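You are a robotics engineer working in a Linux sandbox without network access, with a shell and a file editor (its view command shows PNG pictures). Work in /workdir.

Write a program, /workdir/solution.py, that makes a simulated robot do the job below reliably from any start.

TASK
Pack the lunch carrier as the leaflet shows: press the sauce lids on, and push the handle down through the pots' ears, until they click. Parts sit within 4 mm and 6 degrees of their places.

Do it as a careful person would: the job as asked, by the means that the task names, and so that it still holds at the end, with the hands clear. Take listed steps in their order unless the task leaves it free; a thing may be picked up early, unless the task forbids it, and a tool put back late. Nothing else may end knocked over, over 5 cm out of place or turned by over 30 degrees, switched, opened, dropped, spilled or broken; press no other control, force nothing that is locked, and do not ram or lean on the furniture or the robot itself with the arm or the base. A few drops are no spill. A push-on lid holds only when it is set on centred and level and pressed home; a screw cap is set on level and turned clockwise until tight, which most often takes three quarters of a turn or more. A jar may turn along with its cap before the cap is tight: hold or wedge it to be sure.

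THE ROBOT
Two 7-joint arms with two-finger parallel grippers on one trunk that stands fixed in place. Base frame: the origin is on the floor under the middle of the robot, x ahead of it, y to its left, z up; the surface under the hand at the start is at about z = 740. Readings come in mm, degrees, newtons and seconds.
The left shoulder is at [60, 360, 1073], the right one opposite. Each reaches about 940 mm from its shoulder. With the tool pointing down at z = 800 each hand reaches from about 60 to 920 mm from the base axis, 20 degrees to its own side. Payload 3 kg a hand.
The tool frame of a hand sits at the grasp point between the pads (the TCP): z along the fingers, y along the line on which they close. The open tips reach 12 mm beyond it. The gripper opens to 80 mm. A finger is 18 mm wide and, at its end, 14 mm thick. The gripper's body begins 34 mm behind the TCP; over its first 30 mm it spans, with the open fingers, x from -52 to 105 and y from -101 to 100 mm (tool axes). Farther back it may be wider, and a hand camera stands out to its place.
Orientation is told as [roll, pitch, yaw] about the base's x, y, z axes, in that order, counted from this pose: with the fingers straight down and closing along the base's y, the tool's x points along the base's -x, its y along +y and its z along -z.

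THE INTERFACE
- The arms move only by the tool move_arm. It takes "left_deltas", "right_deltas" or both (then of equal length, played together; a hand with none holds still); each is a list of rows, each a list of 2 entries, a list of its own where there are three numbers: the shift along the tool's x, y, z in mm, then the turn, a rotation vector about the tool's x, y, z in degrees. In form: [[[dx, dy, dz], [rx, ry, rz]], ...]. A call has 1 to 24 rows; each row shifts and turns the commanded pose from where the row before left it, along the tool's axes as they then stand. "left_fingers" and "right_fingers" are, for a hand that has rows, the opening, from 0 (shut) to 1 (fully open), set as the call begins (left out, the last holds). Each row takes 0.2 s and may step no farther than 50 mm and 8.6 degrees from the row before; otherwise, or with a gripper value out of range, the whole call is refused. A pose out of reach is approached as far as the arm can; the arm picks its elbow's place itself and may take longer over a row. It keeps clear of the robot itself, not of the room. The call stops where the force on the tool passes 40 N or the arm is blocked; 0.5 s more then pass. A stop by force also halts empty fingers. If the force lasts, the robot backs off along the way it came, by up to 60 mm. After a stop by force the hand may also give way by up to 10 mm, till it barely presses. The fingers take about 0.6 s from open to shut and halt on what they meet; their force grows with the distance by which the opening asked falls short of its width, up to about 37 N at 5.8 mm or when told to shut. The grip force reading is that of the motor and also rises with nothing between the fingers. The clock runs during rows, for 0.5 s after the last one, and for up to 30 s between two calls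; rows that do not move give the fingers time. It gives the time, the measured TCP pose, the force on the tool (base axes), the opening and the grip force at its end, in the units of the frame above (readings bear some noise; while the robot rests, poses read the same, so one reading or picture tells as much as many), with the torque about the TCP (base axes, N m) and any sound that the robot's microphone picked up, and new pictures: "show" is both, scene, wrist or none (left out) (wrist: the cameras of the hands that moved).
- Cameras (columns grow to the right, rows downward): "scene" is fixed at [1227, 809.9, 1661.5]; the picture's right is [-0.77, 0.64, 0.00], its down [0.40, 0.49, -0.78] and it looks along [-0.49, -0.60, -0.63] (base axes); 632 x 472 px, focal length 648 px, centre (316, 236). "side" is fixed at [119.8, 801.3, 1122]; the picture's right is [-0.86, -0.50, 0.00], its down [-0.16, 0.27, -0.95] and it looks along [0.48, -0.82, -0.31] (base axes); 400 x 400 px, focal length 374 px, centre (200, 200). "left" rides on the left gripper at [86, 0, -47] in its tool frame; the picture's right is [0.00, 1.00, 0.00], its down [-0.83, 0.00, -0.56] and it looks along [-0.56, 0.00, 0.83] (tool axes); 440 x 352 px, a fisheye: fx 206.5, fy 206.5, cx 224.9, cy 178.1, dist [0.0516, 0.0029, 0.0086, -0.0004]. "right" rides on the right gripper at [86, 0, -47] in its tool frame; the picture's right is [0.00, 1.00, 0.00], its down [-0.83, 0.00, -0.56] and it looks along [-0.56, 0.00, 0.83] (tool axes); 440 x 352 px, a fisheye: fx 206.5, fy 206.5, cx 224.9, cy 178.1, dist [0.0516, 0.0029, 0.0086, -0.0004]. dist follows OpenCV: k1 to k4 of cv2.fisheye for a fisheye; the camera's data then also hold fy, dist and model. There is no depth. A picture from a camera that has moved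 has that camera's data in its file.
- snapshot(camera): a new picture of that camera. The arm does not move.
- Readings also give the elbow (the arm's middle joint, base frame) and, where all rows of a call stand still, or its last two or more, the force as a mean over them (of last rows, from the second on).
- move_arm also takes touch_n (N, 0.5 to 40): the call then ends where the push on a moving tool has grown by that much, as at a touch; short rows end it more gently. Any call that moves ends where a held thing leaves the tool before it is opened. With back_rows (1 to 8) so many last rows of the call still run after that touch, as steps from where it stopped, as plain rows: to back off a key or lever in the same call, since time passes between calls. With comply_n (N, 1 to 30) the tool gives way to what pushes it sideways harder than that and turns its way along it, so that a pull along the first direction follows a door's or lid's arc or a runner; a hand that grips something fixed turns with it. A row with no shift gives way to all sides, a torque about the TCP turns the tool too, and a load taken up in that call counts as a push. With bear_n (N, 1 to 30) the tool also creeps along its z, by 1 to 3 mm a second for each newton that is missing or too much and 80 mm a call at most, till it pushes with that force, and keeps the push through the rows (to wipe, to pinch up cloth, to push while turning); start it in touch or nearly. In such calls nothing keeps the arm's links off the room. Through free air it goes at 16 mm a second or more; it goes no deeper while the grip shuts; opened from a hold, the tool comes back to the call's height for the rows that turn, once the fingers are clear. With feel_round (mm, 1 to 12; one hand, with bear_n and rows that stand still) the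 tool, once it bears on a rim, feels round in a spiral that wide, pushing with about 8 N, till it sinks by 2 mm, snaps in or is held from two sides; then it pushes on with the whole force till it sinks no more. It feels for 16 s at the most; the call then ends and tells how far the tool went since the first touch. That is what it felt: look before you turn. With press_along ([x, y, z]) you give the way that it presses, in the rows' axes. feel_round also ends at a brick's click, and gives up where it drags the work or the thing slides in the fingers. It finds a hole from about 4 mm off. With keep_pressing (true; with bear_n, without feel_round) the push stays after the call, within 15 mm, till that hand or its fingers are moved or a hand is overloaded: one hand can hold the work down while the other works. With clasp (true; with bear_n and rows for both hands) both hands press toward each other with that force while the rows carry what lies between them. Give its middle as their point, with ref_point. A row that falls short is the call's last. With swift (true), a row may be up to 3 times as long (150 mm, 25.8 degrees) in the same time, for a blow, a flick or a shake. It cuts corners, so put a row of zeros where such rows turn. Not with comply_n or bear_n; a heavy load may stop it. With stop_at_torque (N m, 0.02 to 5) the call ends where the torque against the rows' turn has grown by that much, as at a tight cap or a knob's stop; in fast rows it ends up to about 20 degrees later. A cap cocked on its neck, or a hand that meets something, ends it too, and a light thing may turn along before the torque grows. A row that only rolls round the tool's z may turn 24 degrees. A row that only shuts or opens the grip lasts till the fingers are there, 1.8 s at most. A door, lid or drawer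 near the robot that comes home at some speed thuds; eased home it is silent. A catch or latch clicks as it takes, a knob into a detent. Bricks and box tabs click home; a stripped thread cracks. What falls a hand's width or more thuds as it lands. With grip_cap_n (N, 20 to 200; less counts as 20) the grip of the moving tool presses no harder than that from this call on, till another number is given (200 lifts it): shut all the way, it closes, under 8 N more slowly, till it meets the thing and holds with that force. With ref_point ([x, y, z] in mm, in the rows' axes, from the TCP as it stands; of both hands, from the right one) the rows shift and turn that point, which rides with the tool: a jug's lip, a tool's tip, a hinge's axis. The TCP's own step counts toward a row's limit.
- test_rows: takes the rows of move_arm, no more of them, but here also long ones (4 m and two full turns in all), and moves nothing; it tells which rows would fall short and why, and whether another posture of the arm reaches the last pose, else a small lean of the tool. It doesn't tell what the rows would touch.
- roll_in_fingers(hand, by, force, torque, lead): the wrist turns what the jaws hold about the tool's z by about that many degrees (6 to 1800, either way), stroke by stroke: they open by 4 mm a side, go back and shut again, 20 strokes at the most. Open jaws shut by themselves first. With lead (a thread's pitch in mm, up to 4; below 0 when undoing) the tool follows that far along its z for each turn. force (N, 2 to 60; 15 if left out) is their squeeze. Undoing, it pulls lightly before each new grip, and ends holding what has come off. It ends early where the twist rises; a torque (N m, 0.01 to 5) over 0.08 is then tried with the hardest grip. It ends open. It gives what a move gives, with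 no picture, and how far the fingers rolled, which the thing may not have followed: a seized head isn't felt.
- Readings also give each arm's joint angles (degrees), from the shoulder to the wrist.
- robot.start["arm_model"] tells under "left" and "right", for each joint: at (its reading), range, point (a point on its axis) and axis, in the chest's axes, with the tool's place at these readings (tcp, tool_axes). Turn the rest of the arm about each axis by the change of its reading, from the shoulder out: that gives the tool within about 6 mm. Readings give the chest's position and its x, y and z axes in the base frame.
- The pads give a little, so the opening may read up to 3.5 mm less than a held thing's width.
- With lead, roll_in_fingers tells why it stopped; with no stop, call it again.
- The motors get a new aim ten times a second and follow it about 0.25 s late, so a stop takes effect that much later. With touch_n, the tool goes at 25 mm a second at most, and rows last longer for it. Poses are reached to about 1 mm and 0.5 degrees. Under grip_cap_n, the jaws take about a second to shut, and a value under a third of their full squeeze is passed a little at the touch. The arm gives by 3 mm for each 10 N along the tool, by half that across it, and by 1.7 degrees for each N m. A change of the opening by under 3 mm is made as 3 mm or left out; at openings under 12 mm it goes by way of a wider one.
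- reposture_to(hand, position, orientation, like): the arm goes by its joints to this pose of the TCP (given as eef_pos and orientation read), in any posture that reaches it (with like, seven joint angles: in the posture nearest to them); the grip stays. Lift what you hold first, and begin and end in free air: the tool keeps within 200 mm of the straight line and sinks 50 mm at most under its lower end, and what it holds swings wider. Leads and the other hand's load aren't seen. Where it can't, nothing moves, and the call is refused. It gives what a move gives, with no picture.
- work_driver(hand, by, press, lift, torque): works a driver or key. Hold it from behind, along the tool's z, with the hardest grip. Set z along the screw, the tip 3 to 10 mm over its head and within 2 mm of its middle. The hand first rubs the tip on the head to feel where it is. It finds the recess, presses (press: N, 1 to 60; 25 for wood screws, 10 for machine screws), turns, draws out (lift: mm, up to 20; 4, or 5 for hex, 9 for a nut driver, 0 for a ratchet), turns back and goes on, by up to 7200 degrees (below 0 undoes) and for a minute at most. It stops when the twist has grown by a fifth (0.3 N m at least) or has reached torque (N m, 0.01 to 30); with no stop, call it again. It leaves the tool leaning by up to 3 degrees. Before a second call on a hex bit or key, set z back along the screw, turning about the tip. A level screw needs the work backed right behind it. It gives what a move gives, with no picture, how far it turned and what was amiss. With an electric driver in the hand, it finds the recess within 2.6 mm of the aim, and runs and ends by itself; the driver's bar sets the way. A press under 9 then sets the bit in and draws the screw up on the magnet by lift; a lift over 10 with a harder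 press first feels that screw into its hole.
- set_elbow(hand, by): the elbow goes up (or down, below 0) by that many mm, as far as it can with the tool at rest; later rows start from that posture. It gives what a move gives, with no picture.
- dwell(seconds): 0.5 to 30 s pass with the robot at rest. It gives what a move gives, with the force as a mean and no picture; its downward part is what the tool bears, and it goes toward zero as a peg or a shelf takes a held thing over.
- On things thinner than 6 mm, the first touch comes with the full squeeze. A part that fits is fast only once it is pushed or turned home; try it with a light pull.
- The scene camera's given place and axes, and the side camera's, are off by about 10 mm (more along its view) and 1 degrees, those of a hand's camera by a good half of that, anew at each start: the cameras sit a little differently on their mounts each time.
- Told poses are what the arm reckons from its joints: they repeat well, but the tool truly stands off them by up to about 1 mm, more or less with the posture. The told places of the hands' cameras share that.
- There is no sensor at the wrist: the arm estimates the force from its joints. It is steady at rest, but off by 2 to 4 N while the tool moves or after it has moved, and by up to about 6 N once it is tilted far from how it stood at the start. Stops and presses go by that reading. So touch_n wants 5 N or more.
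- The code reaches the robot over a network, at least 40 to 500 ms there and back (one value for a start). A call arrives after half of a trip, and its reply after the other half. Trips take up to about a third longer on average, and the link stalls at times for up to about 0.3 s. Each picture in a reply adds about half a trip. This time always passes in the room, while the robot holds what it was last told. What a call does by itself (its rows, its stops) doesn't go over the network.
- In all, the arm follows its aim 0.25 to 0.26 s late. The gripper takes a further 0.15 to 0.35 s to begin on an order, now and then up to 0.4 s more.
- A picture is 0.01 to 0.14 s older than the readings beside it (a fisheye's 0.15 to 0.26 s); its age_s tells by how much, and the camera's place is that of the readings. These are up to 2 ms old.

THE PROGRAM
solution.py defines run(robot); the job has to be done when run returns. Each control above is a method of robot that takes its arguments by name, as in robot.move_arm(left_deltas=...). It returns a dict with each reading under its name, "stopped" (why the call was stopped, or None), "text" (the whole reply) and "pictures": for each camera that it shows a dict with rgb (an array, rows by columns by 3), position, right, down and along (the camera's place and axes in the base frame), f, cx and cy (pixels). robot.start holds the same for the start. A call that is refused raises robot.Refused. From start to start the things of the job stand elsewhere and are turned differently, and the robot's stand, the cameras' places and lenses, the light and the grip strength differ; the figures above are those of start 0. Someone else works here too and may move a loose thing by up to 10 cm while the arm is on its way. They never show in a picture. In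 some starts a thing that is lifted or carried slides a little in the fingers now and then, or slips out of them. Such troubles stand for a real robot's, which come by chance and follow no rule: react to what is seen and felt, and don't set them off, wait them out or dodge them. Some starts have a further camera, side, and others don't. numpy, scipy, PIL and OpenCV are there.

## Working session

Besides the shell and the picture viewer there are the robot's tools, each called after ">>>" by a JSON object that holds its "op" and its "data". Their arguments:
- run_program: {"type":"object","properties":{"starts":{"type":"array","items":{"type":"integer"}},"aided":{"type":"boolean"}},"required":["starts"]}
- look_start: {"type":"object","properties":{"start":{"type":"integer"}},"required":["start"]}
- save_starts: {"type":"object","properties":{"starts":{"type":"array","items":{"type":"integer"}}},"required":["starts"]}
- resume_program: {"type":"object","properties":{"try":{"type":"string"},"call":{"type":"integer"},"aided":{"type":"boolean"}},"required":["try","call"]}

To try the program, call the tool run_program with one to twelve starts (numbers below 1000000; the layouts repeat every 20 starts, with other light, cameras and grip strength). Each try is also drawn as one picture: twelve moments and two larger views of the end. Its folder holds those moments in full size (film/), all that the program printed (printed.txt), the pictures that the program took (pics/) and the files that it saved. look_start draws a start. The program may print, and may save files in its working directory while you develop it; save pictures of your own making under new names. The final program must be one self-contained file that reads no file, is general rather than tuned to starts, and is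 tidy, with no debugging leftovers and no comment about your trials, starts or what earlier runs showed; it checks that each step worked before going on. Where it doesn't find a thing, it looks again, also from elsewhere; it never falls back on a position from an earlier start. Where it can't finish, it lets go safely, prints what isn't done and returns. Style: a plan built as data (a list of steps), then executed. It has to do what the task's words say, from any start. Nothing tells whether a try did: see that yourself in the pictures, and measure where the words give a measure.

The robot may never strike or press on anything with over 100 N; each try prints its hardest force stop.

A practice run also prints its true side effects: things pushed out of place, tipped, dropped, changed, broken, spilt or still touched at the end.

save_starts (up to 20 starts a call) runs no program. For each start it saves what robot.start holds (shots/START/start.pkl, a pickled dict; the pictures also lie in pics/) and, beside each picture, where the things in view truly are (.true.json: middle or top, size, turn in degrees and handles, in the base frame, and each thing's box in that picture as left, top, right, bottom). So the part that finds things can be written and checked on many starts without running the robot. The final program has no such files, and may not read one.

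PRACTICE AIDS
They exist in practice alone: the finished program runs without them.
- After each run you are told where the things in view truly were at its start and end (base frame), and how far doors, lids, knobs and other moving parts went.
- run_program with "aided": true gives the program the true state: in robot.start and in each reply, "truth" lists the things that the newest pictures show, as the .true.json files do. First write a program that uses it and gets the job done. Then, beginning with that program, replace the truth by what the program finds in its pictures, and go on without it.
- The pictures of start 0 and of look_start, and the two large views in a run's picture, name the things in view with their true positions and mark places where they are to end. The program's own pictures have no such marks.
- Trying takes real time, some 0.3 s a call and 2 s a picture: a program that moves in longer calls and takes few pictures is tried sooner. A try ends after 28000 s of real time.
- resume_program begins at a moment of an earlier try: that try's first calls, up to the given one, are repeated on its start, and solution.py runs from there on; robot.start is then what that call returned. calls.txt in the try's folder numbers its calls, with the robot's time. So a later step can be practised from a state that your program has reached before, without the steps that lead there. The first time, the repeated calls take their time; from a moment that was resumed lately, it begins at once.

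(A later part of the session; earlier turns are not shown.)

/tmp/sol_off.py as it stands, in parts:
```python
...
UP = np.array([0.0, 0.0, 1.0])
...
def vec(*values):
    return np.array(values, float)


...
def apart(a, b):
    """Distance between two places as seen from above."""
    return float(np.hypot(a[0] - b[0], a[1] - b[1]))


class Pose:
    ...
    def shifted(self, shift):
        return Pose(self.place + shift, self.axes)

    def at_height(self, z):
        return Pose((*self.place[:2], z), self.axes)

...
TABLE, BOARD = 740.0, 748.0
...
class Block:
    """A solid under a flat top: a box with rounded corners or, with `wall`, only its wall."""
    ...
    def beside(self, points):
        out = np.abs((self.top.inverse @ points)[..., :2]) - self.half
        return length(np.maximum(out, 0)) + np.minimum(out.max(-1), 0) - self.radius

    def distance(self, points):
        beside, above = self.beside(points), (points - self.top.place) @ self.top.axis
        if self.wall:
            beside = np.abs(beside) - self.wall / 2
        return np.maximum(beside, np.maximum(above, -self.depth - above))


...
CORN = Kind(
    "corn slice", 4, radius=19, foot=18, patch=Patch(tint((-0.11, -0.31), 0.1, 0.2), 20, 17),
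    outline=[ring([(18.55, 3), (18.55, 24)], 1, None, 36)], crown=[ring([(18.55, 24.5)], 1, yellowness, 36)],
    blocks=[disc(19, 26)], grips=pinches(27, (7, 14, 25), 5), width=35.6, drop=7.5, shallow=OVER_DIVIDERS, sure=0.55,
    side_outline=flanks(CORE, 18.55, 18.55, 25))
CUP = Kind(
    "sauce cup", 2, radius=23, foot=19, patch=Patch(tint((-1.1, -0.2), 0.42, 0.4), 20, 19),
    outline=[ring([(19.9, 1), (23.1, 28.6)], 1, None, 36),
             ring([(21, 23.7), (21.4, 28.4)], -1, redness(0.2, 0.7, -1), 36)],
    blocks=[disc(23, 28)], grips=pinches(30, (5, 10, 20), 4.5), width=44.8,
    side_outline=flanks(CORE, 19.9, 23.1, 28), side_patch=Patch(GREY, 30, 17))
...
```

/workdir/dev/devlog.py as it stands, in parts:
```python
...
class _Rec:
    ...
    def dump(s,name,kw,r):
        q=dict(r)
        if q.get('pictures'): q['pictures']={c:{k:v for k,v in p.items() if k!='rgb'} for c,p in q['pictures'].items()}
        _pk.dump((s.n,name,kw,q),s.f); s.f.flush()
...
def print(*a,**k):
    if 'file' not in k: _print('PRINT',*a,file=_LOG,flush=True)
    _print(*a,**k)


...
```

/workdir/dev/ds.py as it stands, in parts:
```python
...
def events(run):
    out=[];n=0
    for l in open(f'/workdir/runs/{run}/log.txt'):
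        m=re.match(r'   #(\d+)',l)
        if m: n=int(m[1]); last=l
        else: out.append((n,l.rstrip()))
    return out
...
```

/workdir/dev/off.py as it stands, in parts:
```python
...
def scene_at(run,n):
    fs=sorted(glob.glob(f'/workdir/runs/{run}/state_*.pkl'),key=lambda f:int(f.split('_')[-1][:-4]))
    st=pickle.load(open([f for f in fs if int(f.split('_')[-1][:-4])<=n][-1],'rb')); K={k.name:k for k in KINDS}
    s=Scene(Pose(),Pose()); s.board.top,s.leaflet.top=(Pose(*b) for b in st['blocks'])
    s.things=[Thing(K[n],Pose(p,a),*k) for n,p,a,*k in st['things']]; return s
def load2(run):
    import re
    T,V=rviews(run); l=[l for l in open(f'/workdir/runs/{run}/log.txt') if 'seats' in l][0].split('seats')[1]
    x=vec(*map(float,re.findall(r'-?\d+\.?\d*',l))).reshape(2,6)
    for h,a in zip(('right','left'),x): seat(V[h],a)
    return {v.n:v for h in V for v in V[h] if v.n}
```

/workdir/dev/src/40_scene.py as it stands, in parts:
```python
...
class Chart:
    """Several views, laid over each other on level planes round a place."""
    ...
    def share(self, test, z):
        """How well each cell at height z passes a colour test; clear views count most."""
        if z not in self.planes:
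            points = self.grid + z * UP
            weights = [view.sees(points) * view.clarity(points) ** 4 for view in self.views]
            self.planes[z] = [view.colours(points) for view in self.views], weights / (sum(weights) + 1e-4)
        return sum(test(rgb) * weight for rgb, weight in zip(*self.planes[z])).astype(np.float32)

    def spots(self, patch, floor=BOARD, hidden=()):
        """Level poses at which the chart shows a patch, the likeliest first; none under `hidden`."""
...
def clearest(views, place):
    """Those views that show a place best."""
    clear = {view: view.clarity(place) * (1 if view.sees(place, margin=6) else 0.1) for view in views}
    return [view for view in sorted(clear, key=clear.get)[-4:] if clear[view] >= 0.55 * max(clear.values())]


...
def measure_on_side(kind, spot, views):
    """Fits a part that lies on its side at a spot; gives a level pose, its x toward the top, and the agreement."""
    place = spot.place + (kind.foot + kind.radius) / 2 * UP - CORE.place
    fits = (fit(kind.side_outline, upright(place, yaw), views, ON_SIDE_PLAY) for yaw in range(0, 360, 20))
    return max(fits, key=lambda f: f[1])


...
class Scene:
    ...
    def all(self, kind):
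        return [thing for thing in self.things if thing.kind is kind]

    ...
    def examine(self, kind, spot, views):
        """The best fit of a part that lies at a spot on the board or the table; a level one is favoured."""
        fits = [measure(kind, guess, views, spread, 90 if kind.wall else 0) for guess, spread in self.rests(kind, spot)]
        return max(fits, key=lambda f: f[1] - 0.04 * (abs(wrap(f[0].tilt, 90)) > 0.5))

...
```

```bash
cd /workdir; cat dev/src/50_hand.py
```

```text
# ---------------------------------------------------------------- arms

class Mishap(Exception):
    """Something did not go as planned."""


def gripper(gap):
    """Points on the outside of the fingers and the hand's body, in the tool's frame."""
    points = []
    for z in (12, 3, -5, -10, -15, -21, -30):
        wide, thick = np.interp(-z, (5, 21), (9, 10.5)), np.interp(-z, (5, 21), (14, 26.5))
        steps = np.linspace(0, 1, 5 if z == 12 else 3)
        points += [((2 * x - 1) * wide, side * (gap / 2 + y * thick), z)
                   for x, y, side in itertools.product(steps, steps, (1, -1))]
    for z, count in ((-32, 11), (-65, 5), (-120, 5)):
        points += itertools.product(np.linspace(-52, 35, count // 2 + 1), np.linspace(-100, 100, count), [z])
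        points += itertools.product((58, 82, 105), (-25, 0, 25), [z])
    return vec(*points)


def crowding(points, blocks):
    """For each set of points: 0 in free air, more near the blocks, infinite where they touch."""
    low, high = points.min((0, 1)), points.max((0, 1))
    cost = np.zeros(len(points))
    for block in blocks:
        if block.distance((low + high) / 2) < length(high - low) / 2 + 15:
            room = block.distance(points).min(-1)
            cost += np.where(room > 0.2, 30 * np.exp(-np.abs(room) / 3), np.inf)
    return cost


class Link:
    """The robot, with its latest reply and whether a click has been heard."""

    def __init__(self, robot):
        self.robot, self.reply, self.clicked = robot, robot.start, False

    def send(self, control, **arguments):
        try:
            self.reply = control(**arguments)
        except self.robot.Refused as refusal:
            raise Mishap(f"a move was refused: {refusal}") from refusal
        self.clicked |= any(sound in str(self.reply.get("heard")) for sound in ("snap", "click"))
        return self.reply["stopped"]


class Hand:
    """One arm with its gripper and camera, moved by absolute poses."""

    STILL = [[0.0, 0.0, 0.0], [0.0, 0.0, 0.0]]

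    def __init__(self, link, name):
        self.link, self.name = link, name
        self.side = 1 if name == "left" else -1
        self.shoulder = vec(*link.reply["chest position"]) + (60, 360 * self.side, 0)
        self.parking = Pose((480, 520 * self.side, 1040), attitude())
        self.model = link.reply["arm_model"][name]
        self.lens = Lens()
        self.aim = self.pose                 # the commanded pose, from which the next rows count
        self.load, self.held = None, None    # the thing in the fingers and its pose in the tool's frame
        self.view = None                     # the latest one
        self.failed_grips = []

    def reading(self, key):
        return self.link.reply[f"{self.name}_{key}"]

    @property
    def pose(self):
        return Pose(self.reading("eef_pos"), attitude(*self.reading("orientation")[::-1]))

    @property
    def gap(self):
        return self.reading("finger_gap")

    @property
    def jammed(self):
        """Whether a joint is at the end of its range."""
        return np.abs(vec(*self.model["range"]).T - self.reading("joint angles")).min() < 2

    def holds(self, kind):
        return abs(self.gap - kind.width) < min(0.6 * kind.width, 6) and self.reading("grasp_force") > 8

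    def points(self, gap=None):
        """Points on the gripper and its load, in the tool's frame."""
        load = [block.points for block in self.load.kind.blocks_at(self.held)] if self.load else []
        return np.concatenate([gripper(max(self.gap, gap or 0)), *load])

    def lean_and_twist(self, pose):
        """The tool's lean from straight down, its yaw, and how far that is from the wrist's middle."""
        lean = swing(-UP, pose.axis)
        middle = bearing(pose.place - self.shoulder) - 45 * self.side
        twist = wrap(bearing(-(lean.T @ pose.axes)[:, 0]) - middle)
        return turn_of(lean), middle + twist, twist

    def strain(self, pose):
        """How awkward a pose is for the arm; infinite if it is out of reach."""
        flange = pose.place - 207 * pose.axis - self.shoulder
        stretch = length(flange - 88 * unit(flange - (flange @ pose.axis) * pose.axis))
        lean, _, twist = self.lean_and_twist(pose)
        if not (290 < stretch < 705 and abs(twist) < 150 and length(lean) < 62):
            return np.inf
        return 8 * (stretch / 700) ** 8 + (360 / stretch) ** 16 + 6 * (twist / 150) ** 4 + length(lean) / 8

    def trouble(self, grip):
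        """How awkward a tool pose and the way to it are; more so if a like one has failed."""
        offs = [grip.inverse @ failed for failed in self.failed_grips]
        failures = sum(length(off.place) < 10 and length(turn_of(off.axes)) < 10 for off in offs)
        return max(self.strain(grip), self.strain(self.backed(35, grip))) + 15 * failures

    def effort(self, pose):
        """How hard it is to get to a pose from where the hand is."""
        spin = self.lean_and_twist(pose)[1] - self.lean_and_twist(self.pose)[1]
        return self.strain(pose) + apart(pose.place, self.pose.place) / 10 + abs(spin) / 10

    def between(self, start, end, shares):
        """Poses on the way from one pose to another, turning the way that the wrist can."""
        (lean0, yaw0, _), (lean1, yaw1, _) = self.lean_and_twist(start), self.lean_and_twist(end)
        return [Pose(start.place + s * (end.place - start.place),
                     turn(lean0 + s * (lean1 - lean0)) @ attitude(yaw0 + s * (yaw1 - yaw0))) for s in shares]

    def rows(self, start, end, step):
        """Rows of at most `step` mm from one pose to another, easing in and out."""
        (lean0, yaw0, _), (lean1, yaw1, _) = self.lean_and_twist(start), self.lean_and_twist(end)
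        spin = length(lean1 - lean0) + abs(yaw1 - yaw0)
        count = int(max(length(end.place - start.place) / step, spin / min(8.2, step / 2))) + 1
        shares = np.cumsum([0.3, 0.7] + [1] * (count - 1) + [0.7, 0.3] if count > 2 else [1] * count)
        poses = [start] + self.between(start, end, shares / shares[-1])
        changes = [before.inverse @ after for before, after in zip(poses, poses[1:])]
        return [[change.place.tolist(), turn_of(change.axes).tolist()] for change in changes]

    def move(self, *path, step=40.0, gap=None, rest=0, **options):
        """Goes through the poses of `path`; gives why it was stopped, or None."""
        path, stopped = [self.aim, *path], None
        rows = [row for start, end in zip(path, path[1:]) for row in self.rows(start, end, step)] + [self.STILL] * rest
        if gap is not None:
            options[f"{self.name}_fingers"] = float(np.clip(gap / 80, 0, 1))
        while rows and not stopped:
            stopped = self.link.send(self.link.robot.move_arm, **{f"{self.name}_deltas": rows[:24]}, **options)
            rows = rows[24:]
        off = path[-1].inverse @ self.pose
        strayed = stopped or length(off.place) > 2.5 or length(turn_of(off.axes)) > 1.5
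        self.aim = path[-1].nudged(np.append(off.place, turn_of(off.axes)) * (1 if strayed else 0.15))
        return stopped

    def go(self, *path, **options):
        """A move through free air, which has to arrive."""
        stopped = self.move(*path, **options)
        if stopped or length(self.pose.place - path[-1].place) > 15:
            raise Mishap(f"the {self.name} hand did not arrive: {stopped or 'out of reach'}")

    def unwind(self):
        """Rises as far as it can and parks with the joints near to how they stood at the start."""
        self.move(self.aim.at_height(1100), step=20)
        self.link.send(self.link.robot.reposture_to, hand=self.name, position=self.parking.place.tolist(),
                       orientation=[0, 0, 0], like=self.model["at"])
        self.aim = self.pose

    def feel(self, pose, force=7, step=5.0):
        """Goes slowly toward a pose till it touches something; gives how far short it ends."""
        way = unit(pose.place - self.aim.place)
        self.move(pose, step=step, touch_n=force)
        return (pose.place - self.pose.place) @ way

    def fingers(self, gap, **options):
        self.move(gap=gap, rest=5, **options)

    def drift(self, force):
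        """How far the tool gives way from its shoulder when it bears down with this force."""
        return 0.075 * force * unit((self.aim.place - self.shoulder) * (1, 1, 0))

    def press(self):
        """Bears down lightly, firmly and lightly again, holding the tool against its drift."""
        self.move(rest=5, bear_n=6)
        self.move(self.aim.shifted(-self.drift(24)), rest=6, bear_n=24)
        self.move(self.aim.shifted(self.drift(18)), rest=3, bear_n=6)

    def backed(self, distance, pose=None):
        return (pose or self.aim) @ Pose((0, 0, -distance))

    def look(self):
        self.move(rest=1, show="wrist")
        self.view = View(self.link.reply["pictures"][self.name], self.pose, self.gap, self.lens)
        return self.view

    def grasp(self, thing, held):
        """Shuts the fingers on a thing that has this pose in the tool's frame."""
        self.fingers(0, grip_cap_n=thing.kind.squeeze)
        if not self.holds(thing.kind):
            raise Mishap(f"the fingers missed the {thing.kind.name}")
        self.load, self.held = thing, held

    def check_hold(self, view):
        """Finds how far the load has slid down in the fingers; gives what the view shows past it."""
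        kind = self.load.kind
        if not self.holds(kind):
            raise Mishap(f"the {kind.name} has slipped")
        slides = []
        for z in (0, -6):
            pose, agreed = fit(kind.outline, self.held @ Pose(z * UP), [view.at(Pose())], (0.7, 0.7, 6, 0, 0, 0))
            slides.append((agreed + z / 60, (self.held.inverse @ pose).place[2]))
        agreed, slide = max(slides)
        if agreed > SURE - 0.1 and slide < -2:
            self.held = self.held @ Pose(slide * UP)
        return view.behind(kind.blocks_at(self.pose @ self.held))
```

```bash
cd /workdir/dev; cat t_top3.py; cat off.py; sed -n 1,200p devlog.py | head -150
```

```text
from off import *
from ds import events,nums
import re
from multiprocessing import Pool
def side(kind,pose,views,step=20):
    spot=upright(pose.place).shifted(((kind.foot+kind.radius)/2-16.4)*UP)
    return max((fit(kind.side_outline,spot.turned(y),views,ON_SIDE_PLAY) for y in range(0,360,step)),key=lambda f:f[1])
def one(run):
    A=load(run); out=[]
    for n,l in events(run):
        m=re.match(r'TOOK True (corn slice|sauce cup)\[(.*?)\]y(\S+?)t(\S+) .*tilt (\d+)',l)
        if m:
            kind=CORN if m[1][0]=='c' else CUP; ks=sorted(k for k in A if k<=n)[-2:]; vs=[A[k] for k in ks]; p=upright(nums(m[2]),float(m[3]))
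            if p.place[2]>770 or n-ks[-1] not in (4,5) or ks[1]-ks[0]!=2: continue
            if int(m[5])>60: p=p.at_height(748)
            up=measure(kind,p,vs,kind.play)[1]; out.append(('near',m[1],run,n,int(m[5]),up,side(kind,p,vs)[1]))
        m=re.match(r'CHECK (corn slice|sauce cup) err .*true-est \[(.*?)\] tilt (\d+)',l)
        if m:
            kind=CORN if m[1][0]=='c' else CUP; v=A[max(k for k in A if k<=n)]; nm='corn' if kind is CORN else 'chilli'
            t=min((t for t in v.truth if nm in t['name']),key=lambda t:apart(t['centre'],v.camera.place))
            p=Pose((*t['centre'][:2],797.5 if kind is CORN else 842.5)); q,up=fit(kind.outline+list(kind.crown),p,[v],(4,4,0,0,0,0))
            out.append(('insp',m[1],run,n,t['tilt'],up,side(kind,q,[v])[1]))
    return out
runs=[os.path.basename(p) for p in sorted(glob.glob('/workdir/runs/037_*')+glob.glob('/workdir/runs/029_*')+glob.glob('/workdir/runs/028_*'))]
t0=time.time()
with Pool(2) as P: R=[r for o in P.map(one,runs) for r in o]
pickle.dump(R,open('/tmp/top3.pkl','wb')); print(time.time()-t0)
for w in ('near','insp'):
  for k in ('corn slice','sauce cup'):
    U=np.array([r[5:] for r in R if r[:2]==(w,k) and r[4]<45]); print(w,k,'upright n',len(U),'up pct',np.percentile(U[:,0],[0,2,10,50]),'side',np.percentile(U[:,1],[50,90,98,100]),'diff',np.percentile(U[:,1]-U[:,0],[50,90,98,100]))
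    print('   lying',[(round(r[5],2),round(r[6],2)) for r in R if r[:2]==(w,k) and r[4]>45])
import glob, json, os, sys, pickle, numpy as np, cv2, time
import camlib, rec
src=''.join(open(f).read() for f in sorted(glob.glob('/workdir/dev/src/*.py')))
open('/tmp/sol_off.py','w').write(src)
exec(compile(src,'/tmp/sol_off.py','exec'),globals())
np.set_printoptions(precision=2,suppress=True,linewidth=200)
def canvas(v,sc=2): return cv2.resize(np.clip(v.rgb*v.lens.gain,0,255).astype(np.uint8),None,fx=sc,fy=sc,interpolation=cv2.INTER_CUBIC)
def dots(im,uv,col,sc=2,r=1):
    for p in np.asarray(uv).reshape(-1,2):
        if np.all(np.abs(p)<5000): cv2.circle(im,(int(round(((p[0]+.5)*sc-.5)*16)),int(round(((p[1]+.5)*sc-.5)*16))),int(r*16),col,-1,cv2.LINE_AA,4)
def montage(name,ims,cols):
    h=max(i.shape[0] for i in ims); w=max(i.shape[1] for i in ims)
    ims=[cv2.copyMakeBorder(i,0,h-i.shape[0],0,w-i.shape[1],cv2.BORDER_CONSTANT) for i in ims]
    while len(ims)%cols: ims.append(np.zeros_like(ims[0]))
    camlib.save(f'/workdir/v/{name}.png',np.vstack([np.hstack(ims[i:i+cols]) for i in range(0,len(ims),cols)]))
def plane(v,o,ex,ey,w,h,res,grid=10):
    gx,gy=np.meshgrid(np.arange(-w/2,w/2,res),np.arange(-h/2,h/2,res))
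    im=np.clip(v.colours(np.asarray(o,float)+gx[...,None]*np.asarray(ex)+gy[...,None]*np.asarray(ey)),0,255).astype(np.uint8).copy()
    if grid:
        for g in np.arange(-(w//2//grid)*grid,w/2+1,grid):
            for k in np.arange(-(h//2//grid)*grid,h/2+1,grid):
                cv2.circle(im,(int(round((g+w/2)/res)),int(round((k+h/2)/res))),2 if (g==0 or k==0) else 1,(0,255,255),-1)
    return im
def top(v,o,w,h,res,grid=10): return plane(v,o,[0,1,0],[1,0,0],w,h,res,grid)
def overlay(v,outline,pose,sc=2,crop=None,text=None,im=None):
    im=canvas(v,sc) if im is None else im; P=[]
    for s in outline:
        e=Edges(v,s,pose,2); uv=v.project(pose@e.points); P.append(uv)
        dots(im,uv[e.good],(0,255,0),sc,1); dots(im,uv[e.visible&~e.good],(255,0,255),sc,1)
    if crop:
        c=(np.concatenate(P).mean(0)*sc).astype(int); im=cv2.getRectSubPix(im,(crop,crop),(float(c[0]),float(c[1])))
    if text: cv2.putText(im,text,(3,14),0,.45,(255,255,0),1)
    return im
def rviews(run):
    R=rec.load(run); out={}
    for h in ('right','left'):
        L=Lens(); out[h]=[]
        for n,name,kw,r in R:
            if 'rgb' in (r.get('pictures') or {}).get(h,{}):
                ro,pi,ya=r[h+'_orientation']
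                v=View(r['pictures'][h],Pose(r[h+'_eef_pos'],attitude(ya,pi,ro)),r[h+'_finger_gap'],L); v.tag=r['tag'] or 'start'; v.n=n; v.truth=r.get('truth'); v.hand=h; out[h].append(v)
        if out[h]: L.balance(out[h][1:4] or out[h])
    return R[0][3].get('truth'),out
def seat(views,x):
    views[0].lens.seat=np.array(x)
    for v in views: v.reseat()
def tpose(t):
    return upright(vec(*t['centre'][:2],t['centre'][2]-t['size'][2]/2),t['yaw'])
def load(run,state=None):
    T,V=rviews(run); fs=sorted(glob.glob(f'/workdir/runs/{run}/state_*.pkl'),key=lambda f:int(f.split('_')[-1][:-4]))
    st=pickle.load(open(fs[0],'rb'))
    for h,(a,b) in zip(('right','left'),st['lens']): V[h][0].lens.gain=b; seat(V[h],a)
    return {v.n:v for h in V for v in V[h] if v.n}
def scene_at(run,n):
    fs=sorted(glob.glob(f'/workdir/runs/{run}/state_*.pkl'),key=lambda f:int(f.split('_')[-1][:-4]))
    st=pickle.load(open([f for f in fs if int(f.split('_')[-1][:-4])<=n][-1],'rb')); K={k.name:k for k in KINDS}
    s=Scene(Pose(),Pose()); s.board.top,s.leaflet.top=(Pose(*b) for b in st['blocks'])
    s.things=[Thing(K[n],Pose(p,a),*k) for n,p,a,*k in st['things']]; return s
def load2(run):
    import re
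    T,V=rviews(run); l=[l for l in open(f'/workdir/runs/{run}/log.txt') if 'seats' in l][0].split('seats')[1]
    x=vec(*map(float,re.findall(r'-?\d+\.?\d*',l))).reshape(2,6)
    for h,a in zip(('right','left'),x): seat(V[h],a)
    return {v.n:v for h in V for v in V[h] if v.n}


import pickle as _pk, time as _time
_LOG=open('log.txt','w')
def log(*a):
    np.set_printoptions(precision=1,suppress=True,linewidth=200)
    print(*a,file=_LOG,flush=True)
class _Rec:
    def __init__(s,robot):
        s.robot=robot; s.start=robot.start; s.Refused=robot.Refused; s.n=0; s.f=open('replies.pkl','wb'); s.dump('start',{},s.start)
    def dump(s,name,kw,r):
        q=dict(r)
        if q.get('pictures'): q['pictures']={c:{k:v for k,v in p.items() if k!='rgb'} for c,p in q['pictures'].items()}
        _pk.dump((s.n,name,kw,q),s.f); s.f.flush()
    def __getattr__(s,name):
        def f(**o):
            s.n+=1
            try: r=getattr(s.robot,name)(**o)
            except s.Refused as e:
                log(f'   #{s.n} REFUSED',name,e); raise
            s.dump(name,o,r)
            extra=[l[:150] for l in r['text'].split('\n') if not l.startswith(('t:','chest','left_','right_')) and 'allow a turn' not in l]
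            h='left' if 'left_deltas' in o or o.get('hand')=='left' else 'right'
            if h+'_eef_pos' in r and name!='snapshot':
                log(f"   #{s.n} {h[0]} t{r['t']:.0f} n{len(o.get(h+'_deltas',[]))}",'' if name=='move_arm' else name,{k.replace(h+'_',''):(round(v,2) if isinstance(v,float) else v) for k,v in o.items() if 'deltas' not in k} or '',r[h+'_eef_pos'],r[h+'_orientation'],'F',r[h+'_force'],'g',r[h+'_finger_gap'],r[h+'_grasp_force'],*(['J',np.round(r[h+'_joint angles']).astype(int)] if abs(r[h+'_orientation'][0])+abs(r[h+'_orientation'][1])>33 else []),*extra)
            else: log(f'   #{s.n}',name,*extra)
            return r
        return f
_run=run
def run(robot):
    t=_time.process_time()
    try: _run(_Rec(robot))
    finally: log('cpu',round(_time.process_time()-t,1))


def _p(x):
    if isinstance(x,Pose):
        if x.axis[2]<-.3: a=Rotation.from_matrix(x.axes@FINGERS_DOWN).as_euler('xyz',degrees=True); return f'{np.round(x.place,1)}rpy{np.round(a)}'
        return f'{np.round(x.place,1)}y{x.yaw:.1f}t{x.tilt:.1f}'
    if isinstance(x,Thing): return x.kind.name+_p(x.pose)
    if isinstance(x,Route): return f'{x.hand.name} cost {x.cost:.0f} {_p(x.thing)} pick {_p(x.start@x.grip)} put {_p(x.end@x.grip)}'
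    return str(x)
_TR={}
def _truth(link,kind,pose):
    nm={'blue pot':'blue','yellow pot':'yellow','green pot':'green','red lid':'red','potato':'potato','corn slice':'corn','sauce cup':'chilli','sauce lid':'cup lid'}.get(kind.name,'handle')
    c=pose@(UP*{'potato':16.4,'corn slice':13,'sauce cup':14,'sauce lid':4.5,'red lid':15.5}.get(kind.name,25))
    T=[t for t in link.reply.get('truth') or [] if nm in t['name']]
    if not T: return ''
    t=min(T,key=lambda t:length(vec(*t['centre'])-c))
    return f" | true-est {np.round(vec(*t['centre'])-c,1)} tilt {t['tilt']}"+(f" yaw {wrap(t['yaw']-pose.yaw,180):.1f}" if kind.wall else '')
def _wrap(cls,name,before=None,after=None):
    f=getattr(cls,name)
    def g(s,*a,**k):
        m=before(s,*a,**k) if before else None
        if isinstance(m,str): log(m)
        r=f(s,*a,**k)
        if after: log(after(s,m,r,*a,**k))
        return r
    setattr(cls,name,g)
def _hold(s,m,r,view):
    k=s.load.kind; a=fit(k.outline,s.held,[view.at(Pose())],(.7,.7,3,0,0,0))[1]
    return f'HOLD {k.name} slide {(m.inverse@s.held).place[2]:.1f} agree {a:.2f} used {s.held is not m}'+_truth(s.link,k,s.pose@s.held)
def _check(s,m,r,t,h,p):
    g=h.pose@p; e=g.inverse@t.kind.aligned(t.pose,g); v=min(s.hands,key=lambda q:apart(q.pose.place,t.pose.place)).view
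    a=fit(t.kind.outline+list(t.kind.crown),t.pose,[v],(.1,.1,0,0,0,0),(2,))[1]
    return f'CHECK {t.kind.name} err {_p(e)} agree {a:.2f} shift {np.round(s.hands[0].lens.shift[:2],1)}'+_truth(s.link,t.kind,t.pose)
_wrap(Job,'take',lambda s,r:'TAG take '+_p(r),lambda s,m,res,r:f'TOOK {res} {_p(r.thing)}'+_truth(s.link,r.thing.kind,r.thing.pose))
_wrap(Job,'set_on',lambda s,r,h,p:'TAG set '+r.thing.kind.name)
_wrap(Job,'set_aside',lambda s,h,e:'TAG aside '+_p(e))
_wrap(Hand,'check_hold',lambda s,v:s.held,_hold)
_wrap(Job,'nudge',lambda s,r:'TAG nudge '+_p(r),lambda *a:'NUDGED')
_wrap(Job,'lower',None,lambda s,m,r,h,e,*d:f'LOWER short {r:.1f} end {_p(e)} is {_p(h.pose@h.held)}')
_wrap(Job,'work_down',lambda s,*a:s.link.robot.n,lambda s,m,r,h,e,d:f'THREAD True calls {s.link.robot.n-m} is {_p(h.pose@h.held)}')
_wrap(Job,'inspect',lambda s,t,*g:'TAG inspect '+t.kind.name,_check)
_wrap(Job,'survey',lambda s,k,*a:'TAG survey '+k.name,lambda s,m,r,k,*a:'SCENE '+' '.join(_p(t) for t in s.scene.things if not t.done))
_wrap(Job,'begin',lambda s:'TAG begin',lambda s,m,r:'SCENE '+' '.join(_p(t) for t in s.scene.things)+f' seats {[np.round(h.lens.seat,1) for h in s.hands]}')
_wrap(Hand,'press',lambda s:'TAG press',lambda s,m,r:f'PRESS {s.link.clicked} z {s.pose.place[2]:.1f}')
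_wrap(Scene,'follow_carrier',lambda s,v,**k:s.top.pose,lambda s,m,r,v,**k:f'FOLLOW {r} {_p(s.top)} moved {np.round(s.top.pose.place-m.place,1)[:2]} {s.top.pose.yaw-m.yaw:.1f} agree {fit(s.top.kind.outline,s.top.pose,clearest(v,s.top.pose.place),(.1,.1,0,0,0,0),(2,))[1]:.2f}'+_truth(_JOB[0].link,s.top.kind,s.top.pose))
_pt=potato_top
def potato_top(pose,views):
    r=_pt(pose,views); log(f'TOP tilt {angle_between(r,UP):.0f} toward {bearing(r):.0f}'+_truth(_JOB[0].link,POTATO,pose)); return r
_wrap(Job,'rolling_route',None,lambda s,m,r,t:f'ROLL {angle_between(t.top,UP):.0f} -> {angle_between(r.end.axes@t.top,UP):.0f} '+_p(r))
_JOB=[]
_wrap(Job,'__init__',lambda s,r:_JOB.append(s))
def _limit(s,*a):
    if s.link.reply['t']>1900: raise Unfinished('dev time limit')
_wrap(Job,'pack_one',_limit); _wrap(Job,'survey',_limit)
_print=print
def print(*a,**k):
    if 'file' not in k: _print('PRINT',*a,file=_LOG,flush=True)
    _print(*a,**k)


def _save(s,*a):
    st=dict(lens=[(h.lens.seat,h.lens.gain) for h in s.hands],shift=s.hands[0].lens.shift,things=[(t.kind.name,t.pose.place,t.pose.axes,t.packed,t.done) for t in s.scene.things],
            blocks=[(b.top.place,b.top.axes) for b in (s.scene.board,s.scene.leaflet)])
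    _pk.dump(st,open(f'state_{s.link.robot.n}.pkl','wb')); return f'STATE {s.link.robot.n}'
_wrap(Job,'pack_one',_save)
def _resume(path):
    def begin(s):
        st=_pk.load(open(path,'rb')); K={k.name:k for k in KINDS}
        for h,(a,b) in zip(s.hands,st['lens']): h.lens.seat,h.lens.gain,h.lens.shift=a,b,st.get('shift',np.zeros(3)).copy()
        s.scene=Scene(Pose(),Pose())
        s.scene.board.top,s.scene.leaflet.top=(Pose(*b) for b in st['blocks'])
        s.scene.things=[Thing(K[n],Pose(p,a),*k) for n,p,a,*k in st['things']]
    Job.begin=begin
```

```bash
cd /workdir/dev; cat > t_top4.py <<'E'
from off import *
from ds import events,nums
import re
from multiprocessing import Pool
def one(run):
    A=load2(run); out=[]; ev=list(events(run)); count=0
    for n,l in ev:
        m=re.match(r'TAG survey (corn slice|sauce cup)',l)
        if not m or count>=3: continue
        count+=1
        kind=CORN if m[1][0]=='c' else CUP; nm='corn' if kind is CORN else 'chilli'
        ks=[k for k in sorted(A) if k>n and A[k].hand_pose.place[2]>990][:6]
        if len(ks)<6 or ks[-1]-n>20: continue
        vs=[A[k] for k in ks]; s=scene_at(run,n); chart=Chart(vs)
        T={t['name']+str(np.round(t['centre'],-1)):t for v in vs for t in v.truth if nm in t['name']}.values()
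        others=[Block(t.pose.shifted(50*UP),radius=t.kind.foot+10) for t in s.things if t.packed or t.kind is not kind]
        found=[]
        for spot in itertools.islice(chart.spots(kind.side_patch or kind.patch,hidden=[s.leaflet,*others]),kind.count+3):
            views,floor=clearest(chart.views,spot.place),BOARD if s.board.beside(spot.place)<0 else TABLE
            pose,ag=measure_on_side(kind,spot.at_height(floor),views); st=s.examine(kind,spot,views)[1]
            t=min(T,key=lambda t:apart(vec(*t['centre']),pose.place)); d=apart(vec(*t['centre']),pose.place)
            cls='none' if d>12 else 'lying' if 60<t['tilt']<120 else 'standing'
            out.append((m[1],cls,round(ag,2),round(st,2),round(float(s.board.beside(pose.place))),round(float(s.leaflet.distance(pose.place))),run,n)); found.append(pose.place)
        for t in T:
            if 60<t['tilt']<120 and all(apart(vec(*t['centre']),p)>12 for p in found): out.append((m[1],'nospot',0,0,0,0,run,n,t['centre']))
    return out
runs=[os.path.basename(p) for p in sorted(glob.glob('/workdir/runs/039_*'))]
t0=time.time()
with Pool(2) as P: R=[r for o in P.map(one,runs) for r in o]
pickle.dump(R,open('/tmp/top4.pkl','wb')); print(time.time()-t0)
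for k in ('corn slice','sauce cup'):
    print(k,'lying',[r[2:4] for r in R if r[:2]==(k,'lying')])
    print(k,'nospot',[r[6:] for r in R if r[:2]==(k,'nospot')])
    print(k,'standing',sorted([r[2:4] for r in R if r[:2]==(k,'standing')],key=lambda r:r[1]-r[0])[:8])
    print(k,'none',sorted([r[2:6] for r in R if r[:2]==(k,'none') and r[5]>0],reverse=True)[:14])
E
timeout 560 python3 t_top4.py 2>&1 | sed 's/np.float64//g; s/np.float32//g' | cut -c1-700
```

```text
77.03862929344177
corn slice lying [((0.68), (0.51)), ((0.86), (0.5)), ((0.93), (0.53)), ((0.91), (0.53)), ((0.5), (0.42)), ((0.71), (0.46)), ((0.53), (0.43)), ((0.46), (0.46)), ((0.86), (0.48)), ((0.75), (0.56)), ((0.75), (0.49)), ((0.82), (0.57)), ((0.86), (0.5)), ((0.86), (0.55))]
corn slice nospot [('039_start1241', 220, [672.0, 34.0, 766.0]), ('039_start1256', 250, [614.0, -23.0, 816.0]), ('039_start1256', 271, [614.0, -23.0, 816.0])]
corn slice standing [((0.77), (0.74)), ((0.76), (0.77)), ((0.76), (0.78)), ((0.74), (0.76)), ((0.77), (0.79)), ((0.74), (0.77)), ((0.72), (0.76)), ((0.76), (0.8))]
corn slice none [((0.69), (0.41), 279, 529), ((0.56), (0.46), 254, 505), ((0.55), (0.5), -69, 104), ((0.55), (0.49), -69, 105), ((0.54), (0.44), -22, 48), ((0.54), (0.3), 74, 376), ((0.52), (0.31), -69, 125), ((0.44), (0.38), -70, 127), ((0.4), (0.41), -66, 86), ((0.29), (0.17), 51, 362)]
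sauce cup lying [((0.88), (0.27)), ((0.92), (0.21)), ((0.91), (0.29))]
sauce cup nospot []
sauce cup standing []
sauce cup none [((0.85), (0.25), 392, 633), ((0.81), (0.23), 381, 577), ((0.7), (0.13), 316, 473), ((0.7), (0.06), 319, 430), ((0.68), (0.26), 319, 496), ((0.68), (0.19), 334, 479), ((0.64), (0.18), 332, 475), ((0.64), (0.17), 52, 360), ((0.64), (0.12), 100, 373), ((0.62), (0.22), 51, 350), ((0.62), (0.19), 150, 396), ((0.6), (0.16), 50, 344), ((0.57), (0.18), 186, 388), ((0.56), (0.18), 344, 423)]
```

```bash
cd /workdir/dev; cat topple.py; cat mk.sh; grep -n "def yaw" -A3 src/10_geometry.py; cat /tmp/ed.py
```

```text
import random as _rnd
_tp=Scene.toppled
def _toppled(s,kind,chart):
    for t in _tp(s,kind,chart):
        log(f'TOPPLED {_p(t)}'+_truth(_JOB[0].link,t.kind,t.pose)); yield t
Scene.toppled=_toppled
def _topple(job,thing):
    log('TAG topple',_p(thing)); sc=job.scene; kind=thing.kind
    start=Pose(thing.pose.place); picks=[g for g in ROLLING_GRIPS if abs(180-g.tilt-25)<1]
    c=job.costs(thing,[start@g for g in picks],thing.opening); hand=min(c,key=lambda h:c[h].min()); grip=picks[c[hand].argmin()]
    if c[hand].min()==np.inf or not job.take(Route(0,hand,thing,grip,start,start,0)): return
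    for k in range(3000):
        place=sc.top.pose.at_height(748).place+_rnd.uniform(100,135 if k<1500 else 250)*heading(_rnd.uniform(0,360))
        tool=Pose(place+45*UP,attitude(_rnd.uniform(0,360),50))
        if all(b.distance(place+10*UP)>30 for b in sc.blocks(thing)[2:]) and hand.strain(tool)<14 and hand.strain(tool.shifted(120*UP))<16 and job.clear_of_all(hand,[tool.shifted(z*UP) for z in (0,20,40,60,90,120)],75): break
    job.travel(hand,tool.shifted(120*UP)); hand.go(tool,step=15)
    hand.load=None; thing.pose=Pose(place)
    hand.fingers(60); hand.go(hand.aim.shifted(120*UP))
_po=Job.pack_one; _DONE=[]
def _pack(s,step):
    left=[t for t in s.scene.all(step.kind) if not t.done]
    key=(step.kind,len(left))
    if key in ((CORN,4),(CORN,2),(CUP,1)) and key not in _DONE and not any(t.packed or t.toppled for t in left):
        _DONE.append(key); _topple(s,_rnd.choice(left))
        if key!=(CORN,2): raise Mishap('INJECTED')
    return _po(s,step)
Job.pack_one=_pack
_ft=find_top
def find_top(t,v,a):
    _ft(t,v,a)
    if t.kind is CORN and a<.75: log(f'FINDTOP {a:.2f} {t.toppled} {_p(t)}'+_truth(_JOB[0].link,t.kind,t.pose))
_wrap(Hand,'unwind',lambda s:f"UNWIND {s.name} {_p(s.pose)} {s.reading('joint angles')}",lambda s,m,r:f"UNWOUND {_p(s.pose)} {s.reading('joint angles')}")
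PLAN=PLAN[:5]
#!/bin/bash
# mk.sh [extra files]: build solution.py
cd /workdir/dev; cat src/*.py "$@" > /workdir/solution.py; python3 -m py_compile /workdir/solution.py
109:    def yaw(self):
110-        return bearing(self.axes[:, 0])
111-
112-    def shifted(self, shift):
def sub(f,a,b):
    f='/workdir/dev/'+f; s=open(f).read(); assert s.count(a)==1,(f,a,s.count(a)); open(f,'w').write(s.replace(a,b))
```

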